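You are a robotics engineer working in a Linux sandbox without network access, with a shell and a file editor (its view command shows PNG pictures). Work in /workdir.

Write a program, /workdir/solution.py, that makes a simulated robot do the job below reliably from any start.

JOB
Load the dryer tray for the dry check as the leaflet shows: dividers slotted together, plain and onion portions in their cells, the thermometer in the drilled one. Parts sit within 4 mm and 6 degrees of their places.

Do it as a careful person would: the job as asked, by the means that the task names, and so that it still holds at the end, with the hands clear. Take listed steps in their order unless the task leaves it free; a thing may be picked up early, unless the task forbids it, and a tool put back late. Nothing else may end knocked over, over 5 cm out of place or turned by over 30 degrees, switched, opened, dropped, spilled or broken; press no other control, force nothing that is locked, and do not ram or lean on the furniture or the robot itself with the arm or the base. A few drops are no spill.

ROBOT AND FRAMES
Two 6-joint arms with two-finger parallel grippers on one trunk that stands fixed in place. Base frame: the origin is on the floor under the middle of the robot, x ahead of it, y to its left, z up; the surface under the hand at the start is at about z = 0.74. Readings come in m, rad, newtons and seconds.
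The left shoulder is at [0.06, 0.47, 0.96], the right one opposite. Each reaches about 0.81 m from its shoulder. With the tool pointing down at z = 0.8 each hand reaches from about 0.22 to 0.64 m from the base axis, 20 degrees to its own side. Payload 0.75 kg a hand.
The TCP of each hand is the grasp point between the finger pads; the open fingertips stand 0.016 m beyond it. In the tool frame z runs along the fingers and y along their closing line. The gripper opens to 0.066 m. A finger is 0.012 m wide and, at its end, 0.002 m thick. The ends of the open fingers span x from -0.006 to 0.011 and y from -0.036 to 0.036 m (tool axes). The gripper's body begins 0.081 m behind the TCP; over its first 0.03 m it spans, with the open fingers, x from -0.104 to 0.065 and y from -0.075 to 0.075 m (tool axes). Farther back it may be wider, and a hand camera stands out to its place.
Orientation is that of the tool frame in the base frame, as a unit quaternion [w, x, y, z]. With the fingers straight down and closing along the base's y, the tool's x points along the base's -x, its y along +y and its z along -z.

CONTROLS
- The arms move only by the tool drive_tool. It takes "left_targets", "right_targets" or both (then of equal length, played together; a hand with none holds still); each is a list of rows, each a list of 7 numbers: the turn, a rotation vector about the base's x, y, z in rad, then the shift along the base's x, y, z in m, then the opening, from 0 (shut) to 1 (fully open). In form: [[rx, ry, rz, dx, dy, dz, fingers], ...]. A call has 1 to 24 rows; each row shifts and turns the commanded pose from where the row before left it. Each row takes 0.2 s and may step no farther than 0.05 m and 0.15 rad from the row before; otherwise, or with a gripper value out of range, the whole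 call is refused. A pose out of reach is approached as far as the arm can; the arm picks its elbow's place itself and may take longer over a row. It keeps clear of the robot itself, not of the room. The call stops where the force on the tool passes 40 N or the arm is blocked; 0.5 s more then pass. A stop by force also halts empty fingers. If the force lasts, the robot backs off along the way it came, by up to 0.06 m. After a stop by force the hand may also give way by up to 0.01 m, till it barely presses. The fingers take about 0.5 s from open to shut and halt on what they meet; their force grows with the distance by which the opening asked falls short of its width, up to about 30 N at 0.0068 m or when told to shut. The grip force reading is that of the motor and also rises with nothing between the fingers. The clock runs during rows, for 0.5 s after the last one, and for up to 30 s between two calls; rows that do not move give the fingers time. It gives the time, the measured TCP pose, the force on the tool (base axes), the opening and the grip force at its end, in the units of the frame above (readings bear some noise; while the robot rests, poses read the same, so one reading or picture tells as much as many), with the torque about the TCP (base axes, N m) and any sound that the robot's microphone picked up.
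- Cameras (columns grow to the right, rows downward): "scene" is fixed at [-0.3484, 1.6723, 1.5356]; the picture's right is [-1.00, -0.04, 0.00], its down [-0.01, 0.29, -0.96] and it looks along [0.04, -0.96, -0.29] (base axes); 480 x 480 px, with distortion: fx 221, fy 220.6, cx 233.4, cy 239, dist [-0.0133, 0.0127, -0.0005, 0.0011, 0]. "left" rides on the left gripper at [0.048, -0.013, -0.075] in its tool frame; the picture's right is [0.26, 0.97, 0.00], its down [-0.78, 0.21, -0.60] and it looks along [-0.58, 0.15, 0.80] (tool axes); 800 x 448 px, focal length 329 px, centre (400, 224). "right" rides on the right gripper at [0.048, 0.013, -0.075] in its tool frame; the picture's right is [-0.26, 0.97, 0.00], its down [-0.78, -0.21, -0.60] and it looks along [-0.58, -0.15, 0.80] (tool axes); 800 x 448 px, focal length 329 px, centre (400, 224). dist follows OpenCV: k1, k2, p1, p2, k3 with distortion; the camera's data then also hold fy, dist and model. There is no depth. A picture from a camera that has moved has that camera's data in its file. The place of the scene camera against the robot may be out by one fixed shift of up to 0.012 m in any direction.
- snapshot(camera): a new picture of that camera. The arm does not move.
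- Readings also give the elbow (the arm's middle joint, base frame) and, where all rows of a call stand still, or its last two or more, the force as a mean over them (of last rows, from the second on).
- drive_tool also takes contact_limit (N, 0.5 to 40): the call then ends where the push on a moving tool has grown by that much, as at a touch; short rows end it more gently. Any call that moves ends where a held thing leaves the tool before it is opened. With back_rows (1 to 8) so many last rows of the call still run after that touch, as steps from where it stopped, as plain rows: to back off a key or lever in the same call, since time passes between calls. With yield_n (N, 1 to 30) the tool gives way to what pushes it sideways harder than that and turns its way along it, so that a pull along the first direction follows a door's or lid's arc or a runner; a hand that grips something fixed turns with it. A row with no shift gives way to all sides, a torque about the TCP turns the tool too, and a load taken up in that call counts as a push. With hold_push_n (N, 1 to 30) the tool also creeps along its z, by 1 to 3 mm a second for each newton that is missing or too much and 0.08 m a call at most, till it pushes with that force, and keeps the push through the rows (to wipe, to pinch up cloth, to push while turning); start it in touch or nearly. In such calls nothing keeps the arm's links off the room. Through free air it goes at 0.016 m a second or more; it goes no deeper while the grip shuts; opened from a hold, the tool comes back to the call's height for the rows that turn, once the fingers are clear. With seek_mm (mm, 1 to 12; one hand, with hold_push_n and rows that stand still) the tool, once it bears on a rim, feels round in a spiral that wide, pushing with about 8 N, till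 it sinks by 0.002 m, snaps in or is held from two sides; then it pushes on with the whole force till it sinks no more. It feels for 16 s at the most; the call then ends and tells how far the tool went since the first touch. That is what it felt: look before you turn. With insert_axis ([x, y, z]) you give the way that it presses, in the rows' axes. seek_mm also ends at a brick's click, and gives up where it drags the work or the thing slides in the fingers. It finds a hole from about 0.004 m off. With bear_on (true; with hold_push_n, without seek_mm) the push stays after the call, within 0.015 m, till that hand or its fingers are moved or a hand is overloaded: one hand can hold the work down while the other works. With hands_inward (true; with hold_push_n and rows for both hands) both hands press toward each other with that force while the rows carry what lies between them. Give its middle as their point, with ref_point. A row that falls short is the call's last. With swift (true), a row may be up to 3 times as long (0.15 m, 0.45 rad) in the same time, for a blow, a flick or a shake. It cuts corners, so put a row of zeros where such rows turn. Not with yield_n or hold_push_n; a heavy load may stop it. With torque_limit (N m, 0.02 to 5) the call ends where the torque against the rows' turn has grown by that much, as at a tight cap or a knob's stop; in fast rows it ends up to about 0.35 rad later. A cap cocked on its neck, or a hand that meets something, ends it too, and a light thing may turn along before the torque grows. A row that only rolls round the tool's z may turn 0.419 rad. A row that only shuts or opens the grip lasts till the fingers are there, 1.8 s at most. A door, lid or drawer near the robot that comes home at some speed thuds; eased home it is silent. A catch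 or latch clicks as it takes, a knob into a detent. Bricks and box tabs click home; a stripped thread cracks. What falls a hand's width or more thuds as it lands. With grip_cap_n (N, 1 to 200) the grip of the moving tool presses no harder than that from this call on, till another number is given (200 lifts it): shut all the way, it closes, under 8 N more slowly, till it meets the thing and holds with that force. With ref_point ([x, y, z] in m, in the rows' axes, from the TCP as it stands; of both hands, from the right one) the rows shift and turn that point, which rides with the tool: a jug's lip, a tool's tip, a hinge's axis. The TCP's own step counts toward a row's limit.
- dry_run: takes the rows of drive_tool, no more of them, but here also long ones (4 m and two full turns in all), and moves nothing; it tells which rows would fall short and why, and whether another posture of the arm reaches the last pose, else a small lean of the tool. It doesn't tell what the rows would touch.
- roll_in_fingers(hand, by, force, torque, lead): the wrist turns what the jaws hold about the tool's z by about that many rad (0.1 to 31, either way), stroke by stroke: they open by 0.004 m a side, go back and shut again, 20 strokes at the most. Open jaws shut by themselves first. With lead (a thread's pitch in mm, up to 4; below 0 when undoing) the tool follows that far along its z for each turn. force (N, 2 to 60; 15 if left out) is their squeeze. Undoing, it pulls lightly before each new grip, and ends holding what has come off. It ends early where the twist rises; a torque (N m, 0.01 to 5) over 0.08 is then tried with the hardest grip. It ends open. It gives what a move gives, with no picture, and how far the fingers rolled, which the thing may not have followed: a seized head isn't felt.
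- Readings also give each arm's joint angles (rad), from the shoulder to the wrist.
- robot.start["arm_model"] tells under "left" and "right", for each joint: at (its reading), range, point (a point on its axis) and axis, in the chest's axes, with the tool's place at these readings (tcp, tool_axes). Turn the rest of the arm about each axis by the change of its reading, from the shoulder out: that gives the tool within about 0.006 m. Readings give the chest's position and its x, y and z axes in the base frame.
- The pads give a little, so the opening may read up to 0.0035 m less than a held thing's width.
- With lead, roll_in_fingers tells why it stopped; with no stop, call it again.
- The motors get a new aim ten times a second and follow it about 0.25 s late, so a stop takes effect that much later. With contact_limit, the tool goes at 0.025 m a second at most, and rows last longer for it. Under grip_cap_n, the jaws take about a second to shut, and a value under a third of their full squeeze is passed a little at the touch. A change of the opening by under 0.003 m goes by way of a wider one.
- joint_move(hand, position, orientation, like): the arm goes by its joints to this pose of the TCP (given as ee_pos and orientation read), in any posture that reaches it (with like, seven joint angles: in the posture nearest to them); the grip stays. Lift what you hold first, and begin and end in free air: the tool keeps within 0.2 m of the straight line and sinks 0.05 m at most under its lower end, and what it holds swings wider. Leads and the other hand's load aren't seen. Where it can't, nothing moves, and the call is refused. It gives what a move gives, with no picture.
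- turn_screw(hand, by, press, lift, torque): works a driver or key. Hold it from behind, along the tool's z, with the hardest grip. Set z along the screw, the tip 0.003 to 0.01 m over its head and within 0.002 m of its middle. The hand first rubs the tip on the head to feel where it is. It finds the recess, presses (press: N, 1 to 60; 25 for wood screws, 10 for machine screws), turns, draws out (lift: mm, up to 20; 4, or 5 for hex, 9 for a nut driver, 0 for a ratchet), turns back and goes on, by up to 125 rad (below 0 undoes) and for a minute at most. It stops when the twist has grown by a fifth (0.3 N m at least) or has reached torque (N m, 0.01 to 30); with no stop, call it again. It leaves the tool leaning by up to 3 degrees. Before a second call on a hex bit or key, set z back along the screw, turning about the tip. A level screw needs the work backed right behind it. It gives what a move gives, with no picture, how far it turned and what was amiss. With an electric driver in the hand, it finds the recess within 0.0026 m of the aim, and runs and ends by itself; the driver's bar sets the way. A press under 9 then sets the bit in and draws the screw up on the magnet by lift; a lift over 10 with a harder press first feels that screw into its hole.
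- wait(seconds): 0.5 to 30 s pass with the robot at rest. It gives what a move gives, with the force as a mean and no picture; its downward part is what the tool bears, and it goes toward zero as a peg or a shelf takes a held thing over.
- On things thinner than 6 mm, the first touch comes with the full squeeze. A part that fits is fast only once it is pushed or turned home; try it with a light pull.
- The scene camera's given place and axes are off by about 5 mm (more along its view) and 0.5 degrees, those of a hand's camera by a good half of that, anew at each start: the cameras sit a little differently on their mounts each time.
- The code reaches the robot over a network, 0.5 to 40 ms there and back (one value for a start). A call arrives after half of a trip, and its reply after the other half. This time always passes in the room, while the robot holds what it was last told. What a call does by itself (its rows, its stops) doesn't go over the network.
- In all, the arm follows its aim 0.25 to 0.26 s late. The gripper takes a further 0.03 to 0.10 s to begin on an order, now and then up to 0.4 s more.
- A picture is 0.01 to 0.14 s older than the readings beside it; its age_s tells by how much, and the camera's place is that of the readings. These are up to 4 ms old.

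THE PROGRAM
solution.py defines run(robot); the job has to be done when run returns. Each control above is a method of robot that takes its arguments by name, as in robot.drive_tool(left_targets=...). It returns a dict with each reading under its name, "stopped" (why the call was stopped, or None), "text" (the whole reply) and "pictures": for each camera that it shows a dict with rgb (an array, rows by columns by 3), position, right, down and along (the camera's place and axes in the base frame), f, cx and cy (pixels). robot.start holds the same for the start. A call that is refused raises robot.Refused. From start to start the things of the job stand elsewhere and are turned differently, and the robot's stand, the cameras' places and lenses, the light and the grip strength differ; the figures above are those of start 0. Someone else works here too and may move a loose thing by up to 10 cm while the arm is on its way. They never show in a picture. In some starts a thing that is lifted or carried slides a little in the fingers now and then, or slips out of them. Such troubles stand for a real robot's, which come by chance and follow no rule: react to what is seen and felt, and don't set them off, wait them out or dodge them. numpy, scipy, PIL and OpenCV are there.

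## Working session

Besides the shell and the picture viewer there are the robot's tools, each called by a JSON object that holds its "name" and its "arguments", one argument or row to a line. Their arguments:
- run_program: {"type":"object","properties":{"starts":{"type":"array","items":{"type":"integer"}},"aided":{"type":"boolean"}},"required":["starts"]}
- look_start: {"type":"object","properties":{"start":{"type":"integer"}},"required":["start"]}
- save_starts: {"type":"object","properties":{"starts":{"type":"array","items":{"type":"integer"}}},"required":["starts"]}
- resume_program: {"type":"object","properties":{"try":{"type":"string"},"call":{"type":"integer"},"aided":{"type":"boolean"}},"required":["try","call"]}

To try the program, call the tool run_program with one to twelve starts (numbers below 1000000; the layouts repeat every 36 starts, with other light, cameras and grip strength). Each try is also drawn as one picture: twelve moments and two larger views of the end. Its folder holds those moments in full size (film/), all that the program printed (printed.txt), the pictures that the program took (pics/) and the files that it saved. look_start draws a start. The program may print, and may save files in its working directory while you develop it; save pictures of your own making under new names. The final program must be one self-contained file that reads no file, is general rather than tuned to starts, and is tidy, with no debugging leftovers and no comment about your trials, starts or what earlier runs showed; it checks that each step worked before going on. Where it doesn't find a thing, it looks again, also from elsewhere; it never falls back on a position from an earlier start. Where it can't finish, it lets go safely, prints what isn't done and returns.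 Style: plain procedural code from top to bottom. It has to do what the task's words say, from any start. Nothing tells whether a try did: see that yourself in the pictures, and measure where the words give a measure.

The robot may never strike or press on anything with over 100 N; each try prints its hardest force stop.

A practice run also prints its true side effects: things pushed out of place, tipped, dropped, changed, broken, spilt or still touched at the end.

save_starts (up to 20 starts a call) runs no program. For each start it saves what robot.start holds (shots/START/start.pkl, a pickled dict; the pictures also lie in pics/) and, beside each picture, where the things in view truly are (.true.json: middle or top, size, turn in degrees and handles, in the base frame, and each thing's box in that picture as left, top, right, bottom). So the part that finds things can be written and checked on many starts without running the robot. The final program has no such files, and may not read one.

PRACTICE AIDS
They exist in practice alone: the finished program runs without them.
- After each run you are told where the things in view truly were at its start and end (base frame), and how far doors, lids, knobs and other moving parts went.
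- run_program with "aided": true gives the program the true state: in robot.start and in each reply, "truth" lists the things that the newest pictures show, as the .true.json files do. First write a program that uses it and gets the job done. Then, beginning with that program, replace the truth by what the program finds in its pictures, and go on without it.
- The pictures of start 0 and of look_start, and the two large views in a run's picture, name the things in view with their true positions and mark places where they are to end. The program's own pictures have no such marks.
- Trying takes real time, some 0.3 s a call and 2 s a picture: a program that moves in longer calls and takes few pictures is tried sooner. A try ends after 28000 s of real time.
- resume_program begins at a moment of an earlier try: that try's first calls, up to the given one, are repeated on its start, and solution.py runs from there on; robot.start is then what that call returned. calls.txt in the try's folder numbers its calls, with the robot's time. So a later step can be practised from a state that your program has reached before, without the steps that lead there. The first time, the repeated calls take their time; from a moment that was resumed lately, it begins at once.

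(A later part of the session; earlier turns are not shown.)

```bash
cd /workdir && ls && wc -l src/*.py && cat build.sh && cat src/a_base.py src/b_arm.py
```

```text
all2.sh
an1.py
an2.py
an3.py
build.sh
col1.py
cr.py
ed.py
exp1.py
exp2.py
fg1.py
fg2.py
fg3.py
fg4.py
fit1.py
fit2.py
fit7.txt
fr1.py
fr2.py
fr3.py
fr4.py
fr5.py
geo.py
j1.py
j2.py
j3.py
jl.py
k2.py
kin.py
ks.py
ks2.py
lib0.py
mm.py
mont.py
nt.sh
o1.py
o10.py
o11.py
o12.py
o13.py
o14.py
o15.py
o2.py
o3.py
o4.py
o5.py
o6.py
o7.py
o8.py
o9.py
off.py
ov.py
pics
plot.py
q1.py
q2.py
q3.py
q4.py
q5.py
q6.py
q7.py
rp.py
runs
shots
solution.py
src
src_bak1
src_bak2
start0
sv.py
tab.py
tab2.py
tab3.py
v
vis0.py
    73 src/a_base.py
   210 src/b_arm.py
   105 src/c_things.py
   262 src/d_see.py
   126 src/e_find.py
   178 src/ef_thermo.py
   207 src/f_plan.py
   194 src/g_look.py
   250 src/h_handle.py
   192 src/k_job.py
    81 src/m_run.py
    25 src/t_div.py
     7 src/t_job.py
     7 src/t_leaf.py
    25 src/t_m2.py
    18 src/t_m3.py
    23 src/t_motion.py
    12 src/t_survey.py
    17 src/t_th.py
    19 src/t_trim.py
    82 src/z_dev.py
  2113 total
#!/bin/sh
# build.sh test_file : library parts + dev harness + test
cd /workdir/src && cat $(ls [a-s]_*.py ef_*.py | sort) z_dev.py "$@" > ../solution.py && python -c "import ast;ast.parse(open('/workdir/solution.py').read())"
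"""Load the dryer tray: dividers, portions and thermometer, in the leaflet's order."""
import itertools
from types import SimpleNamespace

import cv2
import numpy as np
from scipy.spatial.transform import Rotation

HANDS = ("left", "right")
UP = np.array([0.0, 0.0, 1.0])


class Trouble(Exception):
    """A step has failed."""


# ------------------------------------------------------------------ geometry

def turn(vector):
    return Rotation.from_rotvec(vector).as_matrix()


def turn_of(matrix):
    return Rotation.from_matrix(matrix).as_rotvec()


def frame(rotation, position):
    pose = np.eye(4)
    pose[:3, :3], pose[:3, 3] = rotation, position
    return pose


def shift(x=0.0, y=0.0, z=0.0):
    return frame(np.eye(3), (x, y, z))


def about(axis, angle):
    """A turn about the x (0), y (1) or z (2) axis, as a pose."""
    pose, i, j = np.eye(4), (axis + 1) % 3, (axis + 2) % 3
    pose[i, i] = pose[j, j] = np.cos(angle)
    pose[j, i], pose[i, j] = np.sin(angle), -np.sin(angle)
    return pose


def flat(x, y, z, yaw):
    return shift(x, y, z) @ about(2, yaw)


def yaw_of(pose):
    return np.arctan2(pose[1, 0], pose[0, 0])


def inverse(pose):
    return frame(pose[:3, :3].T, -pose[:3, :3].T @ pose[:3, 3])


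def place_of(pose, points):
    return np.asarray(points) @ pose[:3, :3].T + pose[:3, 3]


def nudged(pose, step):
    """The pose after a shift and a turn about its own origin, both in outer axes."""
    return frame(turn(step[3:]) @ pose[:3, :3], pose[:3, 3] + step[:3])


def step_between(a, b):
    return np.r_[b[:3, 3] - a[:3, 3], turn_of(b[:3, :3] @ a[:3, :3].T)]


def unit(vector):
    return vector / np.linalg.norm(vector, axis=-1, keepdims=True)


# ------------------------------------------------------------------ the arms

SHOULDER = (0.06, 0.47, 0.96)
ELBOW_OFFSET, UPPER_ARM, FOREARM, HAND_LENGTH = 0.0595, 0.3, 0.3, 0.2
JOINT_LOW = np.array([-2.0, -1.0, 0.5, -2.2, 0.25, -2.95])
JOINT_HIGH = np.array([2.0, 1.19, 2.6, 2.2, 2.1, 2.95])
STIFFNESS = np.array([43.0, 133.0, 227.0, 25.0, 85.0, 14.0])
FULL_OPENING = 0.066


def new_arm(name, start):
    """An arm's state. Offsets, base and mount are refined from its camera's pictures."""
    side = 1 if name == "left" else -1
    arm = SimpleNamespace(name=name, side=side, offsets=np.zeros(6), fingers=1.0,
                          base=shift(SHOULDER[0], side * SHOULDER[1], SHOULDER[2]),
                          play=np.zeros(6))
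    arm.given_base = arm.base.copy()
    read_arm(arm, start)
    picture = start["pictures"][name]
    axes = np.array([picture["right"], picture["down"], picture["along"]]).T
    arm.mount = inverse(tool_pose(arm)) @ frame(turn(turn_of(axes)), picture["position"])
    arm.given_mount = arm.mount.copy()
    arm.focal, arm.centre = picture["f"], np.array([picture["cx"], picture["cy"]]) - 0.5
    return arm


def chain(side, base, q):
    """The tool's pose, and each joint's axis and a point on it."""
    pose, axes, points = base, [], []
    links = (None, None, shift(ELBOW_OFFSET, 0, UPPER_ARM), shift(0, 0, FOREARM), None, None)
    for angle, axis, link in zip(q, (2, 1, 1, 2, 1, 2), links):
        sign = -side if axis == 2 else 1
        pose = (pose if link is None else pose @ link) @ about(axis, sign * angle)
        axes.append(sign * pose[:3, axis])
        points.append(pose[:3, 3])
    return pose @ shift(0, 0, HAND_LENGTH), np.array(axes), np.array(points)


def tool_pose(arm, q=None):
    """Where the tool truly is at these joint readings."""
    return chain(arm.side, arm.base, (arm.q if q is None else q) + arm.offsets)[0]


def joints_for(arm, poses):
    """The joint readings that put the tool at a pose (or at each of many), or as near as the arm stretches."""
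    local = np.moveaxis(inverse(arm.base) @ poses, (-2, -1), (0, 1))
    x, y, z = local[:3, 3] - HAND_LENGTH * local[:3, 2]
    chord, out = np.hypot(ELBOW_OFFSET, UPPER_ARM), np.hypot(x, y)
    crank, heading = np.arctan2(ELBOW_OFFSET, UPPER_ARM), np.arctan2(y, x)
    bend = np.arccos(np.clip((out**2 + z**2 - chord**2 - FOREARM**2) / (2 * chord * FOREARM), -1, 1))
    shoulder = np.arctan2(out, z) - crank - np.arctan2(FOREARM * np.sin(bend), chord + FOREARM * np.cos(bend))
    pitch = shoulder + bend + crank
    ahead = np.cos(heading) * local[0] + np.sin(heading) * local[1]
    across = np.cos(heading) * local[1] - np.sin(heading) * local[0]
    under, along = np.cos(pitch) * ahead - np.sin(pitch) * local[2], np.sin(pitch) * ahead + np.cos(pitch) * local[2]
    return np.stack([-arm.side * heading, shoulder, bend + crank, -arm.side * np.arctan2(across[2], under[2]),
                     np.arccos(np.clip(along[2], -1, 1)), -arm.side * np.arctan2(along[1], -along[0])],
                    axis=-1) - arm.offsets


def joint_margin(arm, poses):
    """How far the joints stay from their limits at a pose (or at each of many); below zero it is out of reach."""
    q = joints_for(arm, poses)
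    return np.minimum(q - JOINT_LOW, JOINT_HIGH - q).min(axis=-1)


def read_arm(arm, reply):
    q = np.delete(reply[arm.name + "_joint angles"], 2)
    pose, axes, points = chain(arm.side, arm.given_base, q)
    levers = np.cross(axes, pose[:3, 3] - points).T
    miss = reply[arm.name + "_ee_pos"] - pose[:3, 3]
    arm.q = q + levers.T @ np.linalg.solve(levers @ levers.T + 0.05 * np.eye(3), miss)
    arm.width = reply[arm.name + "_grip_width"]
    arm.force = np.array(reply[arm.name + "_force"])
    arm.torques = np.r_[np.cross(axes[:3], points[4] - points[:3]) @ arm.force,
                        axes[3:] @ reply[arm.name + "_ft_torque"]]


def half_play(q):
    """Half of the stretch over which friction holds each joint while its command moves."""
    stretch = UPPER_ARM * np.sin(q[1] + 0.2) + FOREARM * np.sin(q[1] + q[2])
    return np.array([0.0028, 0.0085 + 0.023 * stretch, 0.0075, 0.002, 0.0033, 0.0038])


def sag(q):
    """How far the joints rest from their commands, friction apart."""
    return np.array([0, 0.018 + half_play(q)[1], -0.017, 0, 0.002, 0])


def commands_along(arm, path):
    """Joint commands that make the joints follow the path: each reversal first takes up the play."""
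    play, last = np.clip(arm.play, -1, 1), arm.q
    commands = [last + arm.play * half_play(last) - sag(last)]
    for q in path:
        moving = np.abs(q - last) > 0.0009
        play = np.where(moving, np.sign(q - last), play)
        if len(commands) == 1 and len(path) > 1 and np.abs(play - arm.play).max() > 0.5:
            commands.append(last + play * half_play(last) - sag(last))
        last = np.where(moving, q, last)
        commands.append(last + play * half_play(last) - sag(last))
    return commands, play


def rows_for(arm, commands, fingers):
    poses = [chain(arm.side, arm.given_base, q)[0] for q in commands]
    steps = [step_between(a, b) for a, b in zip(poses, poses[1:])]
    return [[*map(float, step[3:]), *map(float, step[:3]), float(fingers)] for step in steps]


def split_long(rows):
    """Cut rows that step too far into equal parts, for all hands alike."""
    count = max(map(len, rows.values()))
    rows = {hand: [[0.0] * 6 + r[0][6:]] * (count - len(r)) + r for hand, r in rows.items()}
    result = {hand: [] for hand in rows}
    for i in range(count):
        parts = 1 + int(max(max(np.linalg.norm(r[i][:3]) / 0.149, np.linalg.norm(r[i][3:6]) / 0.049)
                            for r in rows.values()))
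        for hand, r in rows.items():
            result[hand] += [[value / parts for value in r[i][:6]] + r[i][6:]] * parts
    return result


def drive(w, rows, **options):
    """Play rows of any number and read the arms. A call that is stopped is a trouble."""
    for first in range(0, max(map(len, rows.values())), 24):
        reply = w.robot.drive_tool(**{hand + "_targets": r[first:first + 24] for hand, r in rows.items()}, **options)
        for arm in w.arms.values():
            read_arm(arm, reply)
        if reply["stopped"]:
            for arm in (w.arms[hand] for hand in rows):
                arm.play = np.clip(([0, 0.8, 0.2, 0, 0, 0] - arm.torques) / STIFFNESS / half_play(arm.q), -1, 1)
            raise Trouble("a move was stopped: " + reply["stopped"])


def follow(w, paths, rest=1, touching=False):
    """Drive the hands along joint paths of equal length; what a touching hand falls short by stays as a push."""
    plans = {hand: commands_along(w.arms[hand], path) for hand, path in paths.items()}
    drive(w, split_long({hand: rows_for(w.arms[hand], commands + commands[-1:] * rest, w.arms[hand].fingers)
                         for hand, (commands, _) in plans.items()}))
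    for hand, (_, play) in plans.items():
        arm = w.arms[hand]
        short = paths[hand][-1] - arm.q
        blocked = touching & (np.abs(short) > 0.004)
        arm.play = play + blocked * short / half_play(arm.q)


def without_reversal(arm, q):
    """Joints near q that spare the shoulder a small reversal, whose play would spoil a fine move."""
    back = arm.q[1] - q[1]
    if not 0 < back * np.clip(arm.play[1], -1, 1) < 0.012:
        return q
    pose, axes, points = chain(arm.side, arm.base, q + arm.offsets)
    effect = (np.c_[np.cross(axes, pose[:3, 3] - points), axes] * [1, 1, 0.3, 0.1, 0.1, 0.1]).T
    others = np.linalg.lstsq(np.delete(effect, 1, axis=1), -back * effect[:, 1], rcond=None)[0]
    return q + np.insert(others, 1, back)


def line(w, goals, pace=0.03, rest=1, touching=False):
    """Move the tools in straight lines to their goals, by `pace` metres a row."""
    starts = {hand: tool_pose(w.arms[hand]) for hand in goals}
    steps = {hand: step_between(starts[hand], goal) for hand, goal in goals.items()}
    count = 1 + int(max(max(np.linalg.norm(s[:3]), np.linalg.norm(s[3:]) / 4) for s in steps.values()) / pace)
    paths = {}
    for hand in goals:
        arm = w.arms[hand]
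        path = joints_for(arm, np.array([nudged(starts[hand], steps[hand] * (i + 1) / count) for i in range(count)]))
        path = np.clip(np.unwrap([arm.q, *path], axis=0)[1:], JOINT_LOW - 0.1, JOINT_HIGH + [0.1, 0.02, 0.1, 0.1, 0.1, 0.1])
        paths[hand] = [without_reversal(arm, q) for q in path] if pace < 0.015 else path
    follow(w, paths, rest, touching)


def miss_of(w, goals):
    return max((goal[:3, 3] - tool_pose(w.arms[hand])[:3, 3] for hand, goal in goals.items()), key=np.linalg.norm)


def raised(goals, height):
    return {hand: shift(z=height) @ goal for hand, goal in goals.items()}


def settle(w, goals, tolerance=0.0009, touching=False, axes=2):
    """Move to the goals slowly, and again while the tools stand beside them."""
    for _ in range(5):
        line(w, goals, 0.008, touching=touching)
        if np.abs(miss_of(w, goals)[:axes]).max() < tolerance:
            break


def travel(w, goals, arch=0.04, pace=0.04):
    """Move the tools in arches through free air; the wrists turn as their joints allow."""
    ends = {hand: joints_for(w.arms[hand], goal) for hand, goal in goals.items()}
    starts = {hand: tool_pose(w.arms[hand]) for hand in goals}
    count = 1 + int(max(max(np.linalg.norm(goals[hand][:3, 3] - starts[hand][:3, 3]),
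                            np.abs(ends[hand] - w.arms[hand].q).max() / 3) for hand in goals) / pace)
    paths = {hand: [] for hand in goals}
    for (hand, goal), i in itertools.product(goals.items(), range(count)):
        arm, part = w.arms[hand], (i + 1) / count
        q = arm.q + part * (ends[hand] - arm.q)
        pose = tool_pose(arm, q)
        pose[:3, 3] = starts[hand][:3, 3] + part * (goal[:3, 3] - starts[hand][:3, 3])
        pose[2, 3] += min(arch, 0.02 * (i + 1), 0.02 * (count - 1 - i))
        paths[hand].append(joints_for(arm, pose) if joint_margin(arm, pose) > -0.02 else q)
    follow(w, paths, rest=2)


def set_fingers(w, hands, width):
    for hand in hands:
        w.arms[hand].fingers = min(width / FULL_OPENING, 1.0)
    drive(w, {hand: [[0.0] * 6 + [w.arms[hand].fingers]] for hand in hands})
```

```bash
cd /workdir && cat src/c_things.py src/f_plan.py
```

```text
# ------------------------------------------------------------------ the things

TABLE_TOP, BOARD_TOP, TRAY_FLOOR = 0.740, 0.748, 0.751
PITCH, NOTCH = 0.0984, 0.005
NOTCHES = PITCH * np.array([-1.5, -0.5, 0.5, 1.5])


def block(length, width, height, x=0.0, z=0.0, y=0.0):
    """A box as its lowest and highest corner."""
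    half = np.array([length, width, height]) / 2
    return np.array([[x, y, z] - half, [x, y, z] + half])


def divider_blocks(length, foot, notches, notched_side):
    """A strip with a foot at each end and notches of half its height."""
    inner = length / 2 - 0.003
    cuts = [-inner] + [x + side * NOTCH / 2 for x in notches for side in (-1, 1)] + [inner]
    return ([block(2 * inner, 0.003, 0.008, z=-0.004 * notched_side)]
            + [block(b - a, 0.003, 0.008, (a + b) / 2, 0.004 * notched_side) for a, b in zip(cuts[::2], cuts[1::2])]
            + [block(0.003, foot, 0.016, end * (inner + 0.0015)) for end in (-1, 1)])


def kind(size, blocks, colour, ground=None, rounding=0.0, rough=0.0002, spacing=0.008, solids=None):
    """A kind of thing: the rounded blocks that make its outline, its colour, the colour behind its edges,
    their roughness, and the solids that it fills."""
    return SimpleNamespace(size=np.array(size), blocks=blocks, colour=colour, ground=ground, rounding=rounding,
                           rough=rough, spacing=spacing, solids=np.array(blocks if solids is None else solids))


TRAY_SOLIDS = ([block(0.5, 0.19, 0.003, z=-0.009)] + [block(0.52, 0.006, 0.02, y=y) for y in (-0.0985, 0.0985)]
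               + [block(0.006, 0.2, 0.02, x=x) for x in (-0.2565, 0.2565)])
KINDS = {
    "board": kind((0.9, 0.375, 0.008), [block(0.9, 0.375, 0.008)], "green", "grey", rough=0.0005),
    "tray": kind((0.52, 0.204, 0.021), [block(0.5168, 0.2006, 0.0001, z=0.0089)], "grey", "green", 0.0012, 0.0005,
                 solids=TRAY_SOLIDS),
    "long": kind((0.498, 0.04, 0.016), divider_blocks(0.498, 0.04, NOTCHES, 1), "blue", spacing=0.0035),
    "cross": kind((0.183, 0.016, 0.016), divider_blocks(0.183, 0.016, [0.0], -1), "blue", spacing=0.0025),
    "portion": kind((0.09, 0.058, 0.022), [block(0.0803, 0.0484, 0.015, z=0.0005)], "brown", None, 0.0038,
                    0.0008, 0.003, [block(0.088, 0.056, 0.022)]),
    "thermometer": kind((0.03, 0.03, 0.073), [], "steel", solids=[block(0.027, 0.027, 0.009),
                                                                  block(0.003, 0.003, 0.032, z=-0.0205)]),
    "stand": kind((0.044, 0.044, 0.026), [], "dark", solids=[block(0.04, 0.04, 0.006, z=-0.01), block(0.019, 0.019, 0.026)]),
    "fingers": kind((0, 0, 0), [], "dark", rough=0.00005),
}
FINGER_EDGES = np.array([[[0.00884, -0.00069, 0.016], [0.01634, 0.01418, -0.02]],
                         [[0.00233, -0.00215, 0.016], [-0.01402, 0.00236, -0.03]]])
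FINGER_HULLS = [[(0.0068, 0, 0.017), (0.0068, 0.002, 0.017), (-0.005, 0, 0.017), (0.021, 0.021, -0.038),
                 (0.018, 0, -0.038), (-0.02, 0.001, -0.06), (-0.02, 0.026, -0.06)],
                [(x, y, z) for x, z in ((0.015, -0.035), (0.027, -0.047), (0.03, -0.06), (0, -0.07))
                 for y in (0.001, 0.023)]]
CORNERS = np.array(list(itertools.product((-0.5, 0.5), repeat=3)))


def new_thing(name, pose, hand=None):
    """A thing's pose is in the base frame or, while a hand holds it, in that hand's tool frame."""
    return SimpleNamespace(name=name, sort=name, kind=KINDS[name], pose=pose, hand=hand, in_tray=False,
                           shown=0, seen=0.0, ends_seen=0.0, sighting=0.0, handled=0, inspected=True, tolerance=0.003)


def the(w, sort):
    return next((thing for thing in w.things if thing.sort == sort), None)


def surroundings(w):
    """The bin and the leaflet that stand behind the board, as boxes with their poses."""
    board = flat(*w.board.pose[:2, 3], TABLE_TOP, yaw_of(w.board.pose) % np.pi - np.pi / 2)
    return [(board, block(0.3, 0.44, 0.16, x=0.38, y=0.07)), (board, block(0.24, 0.36, 0.28, x=0.38, y=0.07)),
            (board, block(0.3, 0.48, 0.7, x=0.37, y=-0.39))]


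def move_to(w, thing, pose):
    """Note a thing's new pose; the tray takes its contents along."""
    if thing.name == "tray":
        for other in w.things:
            if other.in_tray:
                other.pose = pose @ inverse(thing.pose) @ other.pose
    thing.pose = pose


def where(w, thing):
    return thing.pose if thing.hand is None else tool_pose(w.arms[thing.hand]) @ thing.pose


def over_tray(w, x, y):
    return (np.abs(place_of(inverse(w.tray.pose), (x, y, 0))[:2]) < w.tray.kind.size[:2] / 2).all()


def resting(w, name, x, y, yaw):
    """The pose of a thing that lies in the tray, on the board, on the table or aslant across the board's edge."""
    size, board = KINDS[name].size, w.board.pose
    if over_tray(w, x, y):
        return flat(x, y, TRAY_FLOOR + size[2] / 2, yaw)
    beyond = np.abs(place_of(inverse(board), (x, y, 0))[:2]) - w.board.kind.size[:2] / 2
    axis = int(beyond.argmax())
    outward = board[:3, axis] * np.sign(board[:2, axis] @ ((x, y) - board[:2, 3]))
    extent = np.abs(outward @ about(2, yaw)[:3, :2]) @ size[:2] / 2
    if beyond[axis] <= 0:
        return flat(x, y, BOARD_TOP + size[2] / 2, yaw)
    if beyond[axis] >= extent:
        return flat(x, y, TABLE_TOP + size[2] / 2, yaw)
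    slope = (BOARD_TOP - TABLE_TOP) / (beyond[axis] + extent)
    return nudged(flat(x, y, TABLE_TOP + slope * extent + size[2] / 2, yaw),
                  np.r_[0, 0, 0, np.cross(UP, outward) * min(slope, 0.25)])


# ------------------------------------------------------------------ choosing grips and viewpoints

FINGERTIP, PINCH = 0.016, 0.010
HOVER, CLOSE, ENTRY = 0.062, 0.04, 0.022
CARRY_HEIGHT, MEETING_HEIGHT = 0.82, 0.99
OPENINGS = {"portion": FULL_OPENING, "cross": 0.02, "long": 0.02, "tray": 0.02, "stem": 0.018, "dial": 0.046}
TWO_HANDED = ("long", "tray")
BODY_POINTS = np.array(list(itertools.product(np.linspace(-0.104, 0.065, 9), np.linspace(-0.075, 0.075, 7),
                                              (-0.081, -0.111))))


def finger_points(width):
    return np.array([(x * (0.007 + 0.2 * depth) + 0.001, side * (width / 2 + out * (0.002 + 0.41 * depth)),
                      FINGERTIP - depth) for depth in (0, 0.005, 0.01, 0.016, 0.024, 0.035, 0.05)
                     for x in (-1, -0.33, 0.33, 1) for side in (-1, 1) for out in (0, 1)])


def hand_points(width):
    return np.vstack([finger_points(width), BODY_POINTS, BODY_POINTS * (0.7, 0.9, 2)])


def hand_boxes(tool, width):
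    """A gripper's fingers, body and wrist, as boxes with their poses."""
    return [(tool, block(0.05, width + 0.05, 0.07, x=0.005, z=-0.046)),
            (tool, block(0.169, 0.15, 0.03, x=-0.0195, z=-0.096)), (tool, block(0.14, 0.13, 0.15, x=0.01, z=-0.186))]


def boxes_of(things):
    return [(thing.pose, solid) for thing in things if thing.hand is None for solid in thing.kind.solids]


def room_boxes(w, left_out=None):
    """The table, what stands behind the board, and the things, as boxes with their poses."""
    return ([(np.eye(4), block(4, 4, 0.2, z=TABLE_TOP - 0.1))] + surroundings(w)
            + boxes_of(thing for thing in w.things if thing is not left_out))


def obstacles(boxes):
    """Boxes as their inverse poses and half sizes."""
    return (np.array([inverse(pose @ shift(*corners.mean(axis=0))) for pose, corners in boxes]),
            np.array([(corners[1] - corners[0]) / 2 for _, corners in boxes]))


def clearance(around, points):
    """The least distance from the points to the obstacles; below zero they are inside."""
    poses, halves = around
    beyond = np.abs(points @ poses[:, :3, :3].transpose(0, 2, 1) + poses[:, None, :3, 3]) - halves[:, None]
    return (np.linalg.norm(np.maximum(beyond, 0), axis=2) + np.minimum(beyond.max(axis=2), 0)).min()


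def crowding(around, tool, width):
    """A cost for the gripper's coming too near to anything at this pose."""
    return (max(0, 0.004 - clearance(around, place_of(tool, finger_points(width)))) * 1500
            + max(0, 0.012 - clearance(around, place_of(tool, BODY_POINTS))) * 2000)


def drawn_back(tools, height):
    """Tool poses drawn back from a grip till they are this much higher, with the grip well in the camera's view."""
    tools, aside = tools.copy(), 0.014
    depths = (height - aside * tools[..., 2:3, 0]) / tools[..., 2:3, 2]
    tools[..., :3, 3] += aside * tools[..., :3, 0] + depths * tools[..., :3, 2]
    return tools


def lifted(pose, height=CARRY_HEIGHT):
    return shift(z=height - pose[2, 3]) @ pose


def pinches(spots):
    """Grips across a thing's y at spots (x, y, lowest point of the fingers, cost) and at any lean:
    the tool's poses in the thing's frame, and their costs."""
    tools, costs = [], []
    for (x, y, z, cost), flip, lean in itertools.product(spots, (0, np.pi), np.radians(np.arange(-35, 51, 5))):
        height = z + (FINGERTIP - PINCH) * np.cos(lean) + 0.007 * abs(np.sin(lean))
        tools.append(flat(x, y, height, flip) @ about(1, np.pi - lean) @ shift(z=-PINCH))
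        costs.append(cost)
    return np.array(tools), np.array(costs)


def round_grips(spots, angles):
    """Grips across the thermometer's axis at spots (z, depth in the fingers, cost), from all sides and at these angles
    (degrees, cost) to that axis: the tool's poses in its frame, and their costs."""
    choices = list(itertools.product(spots, angles, np.radians(np.arange(0, 360, 15))))
    return (np.array([flat(0, 0, z, spin) @ about(1, np.radians(angle)) @ shift(z=depth - FINGERTIP)
                      for (z, depth, _), (angle, _), spin in choices]),
            np.array([spot[2] + angle[1] for spot, angle, _ in choices]))


def both_ways(offsets):
    return sorted({sign * offset for offset in offsets for sign in (-1, 1)})


GRIPS = {
    "portion": pinches([(x, 0, z, 5000 * x**2 + 200 * (z + 0.006)) for x in both_ways((0, 0.008, 0.016, 0.026, 0.035))
                        for z in (-0.006, -0.001)]),
    "cross": pinches([(x, 0, -0.004, 1200 * x**2) for x in both_ways((0.017, 0.023, 0.03, 0.04, 0.05, 0.06))]),
    "long": pinches([(x, 0, -0.004, 10 * abs(abs(x) - 0.19)) for x in both_ways((0.11, 0.19, 0.215))]),
    "tray": pinches([(x, -0.098, 0.001, 10 * abs(abs(x) - 0.2)) for x in both_ways((0.1, 0.2, 0.22))]),
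    "stem": round_grips([(-0.027, 0.007, 0), (-0.022, 0.004, 1), (-0.018, 0.003, 2)],
                        [(angle, (angle / 80) ** 4) for angle in range(-100, 101, 10)]),
    "dial": round_grips([(0, 0.008, 0), (0, 0.003, 1)], [(angle, 0) for angle in range(0, 360, 10)]),
}


def plan_grip(part, start, goal, arm, around, limit):
    """The cheapest grip with which an arm takes a thing by this part from the start to the goal: its cost and pose."""
    tools, costs = GRIPS[part]
    for pose in (start, goal):
        heights = (pose @ tools)[:, 2, :3]
        leans = np.arctan2(-heights[:, 0], -heights[:, 2])
        costs = np.where(np.abs(leans - 0.13) < 0.92, costs + 2 * (leans - 0.1) ** 2 + 10 * heights[:, 1] ** 2, np.inf)
    tools, costs = tools[costs < limit], costs[costs < limit]
    way = [nudged(start, share * step_between(start, goal)) for share in np.linspace(0, 1, 7)]
    way = [start, *(way if part == "tray" else map(lifted, way)), goal]
    q = joints_for(arm, np.array([drawn_back(start @ tools, HOVER), *(pose @ tools for pose in way),
                                  drawn_back(goal @ tools, HOVER)]))
    margins = np.minimum(q - JOINT_LOW, JOINT_HIGH - q).min(axis=(0, 2))
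    usable = (margins > 0) & (np.abs(np.diff(q, axis=0)).max(axis=(0, 2)) < 1.2)
    if part in TWO_HANDED:
        usable &= (tools[:, :3, 3] @ start[1, :3]) * arm.side > 0
    costs, best = np.where(usable, costs + 20 * np.maximum(0.12 - margins, 0), np.inf), None
    for i in np.argsort(costs)[:150]:
        if costs[i] >= limit:
            break
        cost = costs[i] + sum(crowding(around, pose @ tools[i], OPENINGS[part])
                              for pose in ([start] if part == "tray" else [start, goal]))
        if part == "stem":
            cost += 2 * crowding(obstacles([(np.eye(4), KINDS["thermometer"].solids[0])]), tools[i], OPENINGS[part])
        if cost < limit:
            limit, best = cost, (cost, tools[i])
    return best


def plan_move(w, thing, start, goal, limit=25.0):
    """The cheapest way to move a thing: the part to hold it by, the grips by hand, its end pose and the cost.

    Dividers and portions may end either way round.
    """
    around, best = obstacles(room_boxes(w, thing)), None
    if thing.name == "thermometer":
        options = itertools.product(("stem", "dial"), [goal], [[hand] for hand in HANDS])
    elif thing.name in TWO_HANDED:
        options = [(thing.name, goal @ about(2, np.pi * (goal[:3, 0] @ start[:3, 0] < 0)), HANDS)]
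    else:
        options = itertools.product([thing.name], (goal, goal @ about(2, np.pi)), [[hand] for hand in HANDS])
    for part, end, hands in options:
        grips = [plan_grip(part, start, end, w.arms[hand], around, limit) for hand in hands]
        if all(grips):
            limit = max(cost for cost, _ in grips)
            best = SimpleNamespace(thing=thing, part=part, grips={hand: tool for hand, (_, tool) in zip(hands, grips)},
                                   end=end, cost=limit)
    return best


def plan_offer(w, thing, start):
    """The left hand's best grip on the stem of the thermometer where it lies."""
    best = plan_grip("stem", start, start, w.arms["left"], obstacles(room_boxes(w, thing)), 25)
    return best and SimpleNamespace(thing=thing, part="stem", grips={"left": best[1]}, end=start, cost=best[0])


def plan_entry(w, thing, goal):
    """The right hand's grip on the dial for standing the thermometer at the goal. It leans, to see the stem."""
    for heading in np.radians([10, 25, -5, 40, -20]):
        tool = flat(*goal[:3, 3], heading) @ about(1, np.pi - 0.52) @ shift(z=0.008 - FINGERTIP)
        if joint_margin(w.arms["right"], np.array([tool, drawn_back(tool, HOVER)])).min() > 0.05:
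            return SimpleNamespace(thing=thing, part="dial", grips={"right": inverse(goal) @ tool}, end=goal, cost=0)
    raise Trouble("the hole is out of reach")


def plan_meeting(w, stem_grip, dial_grip):
    """Poses in which the left hand holds out the thermometer by its stem and the right one takes its dial."""
    spins = np.array([about(2, spin) for spin in np.radians(np.arange(0, 360, 15))])
    options = []
    for heading, tilt in itertools.product(np.radians(np.arange(-150, -29, 15)), np.radians(np.arange(45, 136, 15))):
        pose = flat(w.tray.pose[0, 3] - 0.18, 0, MEETING_HEIGHT, heading) @ about(1, tilt)
        ranked = []
        for arm, grip in zip(w.arms.values(), (stem_grip, dial_grip)):
            tools = pose @ spins @ grip
            margins = np.minimum(joint_margin(arm, tools), joint_margin(arm, tools @ shift(z=-HOVER)))
            costs = 20 * np.maximum(0.25 - margins, 0) + 0.3 * (joints_for(arm, tools)[:, 3:] - (0, 1.3, 0)) ** 2 @ (1, 1, 1)
            lowest = (hand_points(0.046) @ tools[:, 2, :3].T).min(axis=0) + tools[:, 2, 3]
            usable = (margins > 0.03) & (lowest > CARRY_HEIGHT + 0.03)
            ranked.append([(costs[i] + tools[i, 2, 2], tools[i]) for i in np.argsort(costs) if usable[i]][:4])
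        options += [(a + b, left, right) for (a, left), (b, right) in itertools.product(*ranked)]
    for _, left, right in sorted(options, key=lambda option: option[0]):
        if min(clearance(obstacles(hand_boxes(a, 0.046)), place_of(b, hand_points(0.046)[len(finger_points(0)):]))
               for a, b in ((left, right), (right, left))) > 0.04:
            return left, right
    raise Trouble("the hands cannot meet")


def viewpoint(w, arm, target, heading, tilt, distance, others=()):
    """A free pose from which an arm's camera sees the target past the fingertips, as nearly as can be along
    this heading, tilt from the vertical and distance. Other boxes may be in the way. Returns its cost, too."""
    sight = arm.mount[:3, :3] @ unit(np.array([0, -0.38, 1]))
    changes = np.array(list(itertools.product(np.radians(np.arange(-180, 180, 15)),
                                              np.radians(np.arange(-50, 21, 10)), (0, 0.04, 0.08, 0.14))))
    tools = np.array([flat(*target, heading + swing) @ about(1, np.pi + 0.26 - tilt - lean)
                      @ shift(*-(arm.mount[:3, 3] + (distance + farther) * sight)) for swing, lean, farther in changes])
    costs = np.where(joint_margin(arm, tools) > 0.03, np.abs(changes) @ (1, 1.3, 8), np.inf)
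    around = obstacles(room_boxes(w) + list(others))
    for i in np.argsort(costs)[:np.isfinite(costs).sum()]:
        if clearance(around, place_of(tools[i], hand_points(FULL_OPENING))) > 0.025:
            return costs[i], tools[i]
    return np.inf, None
```

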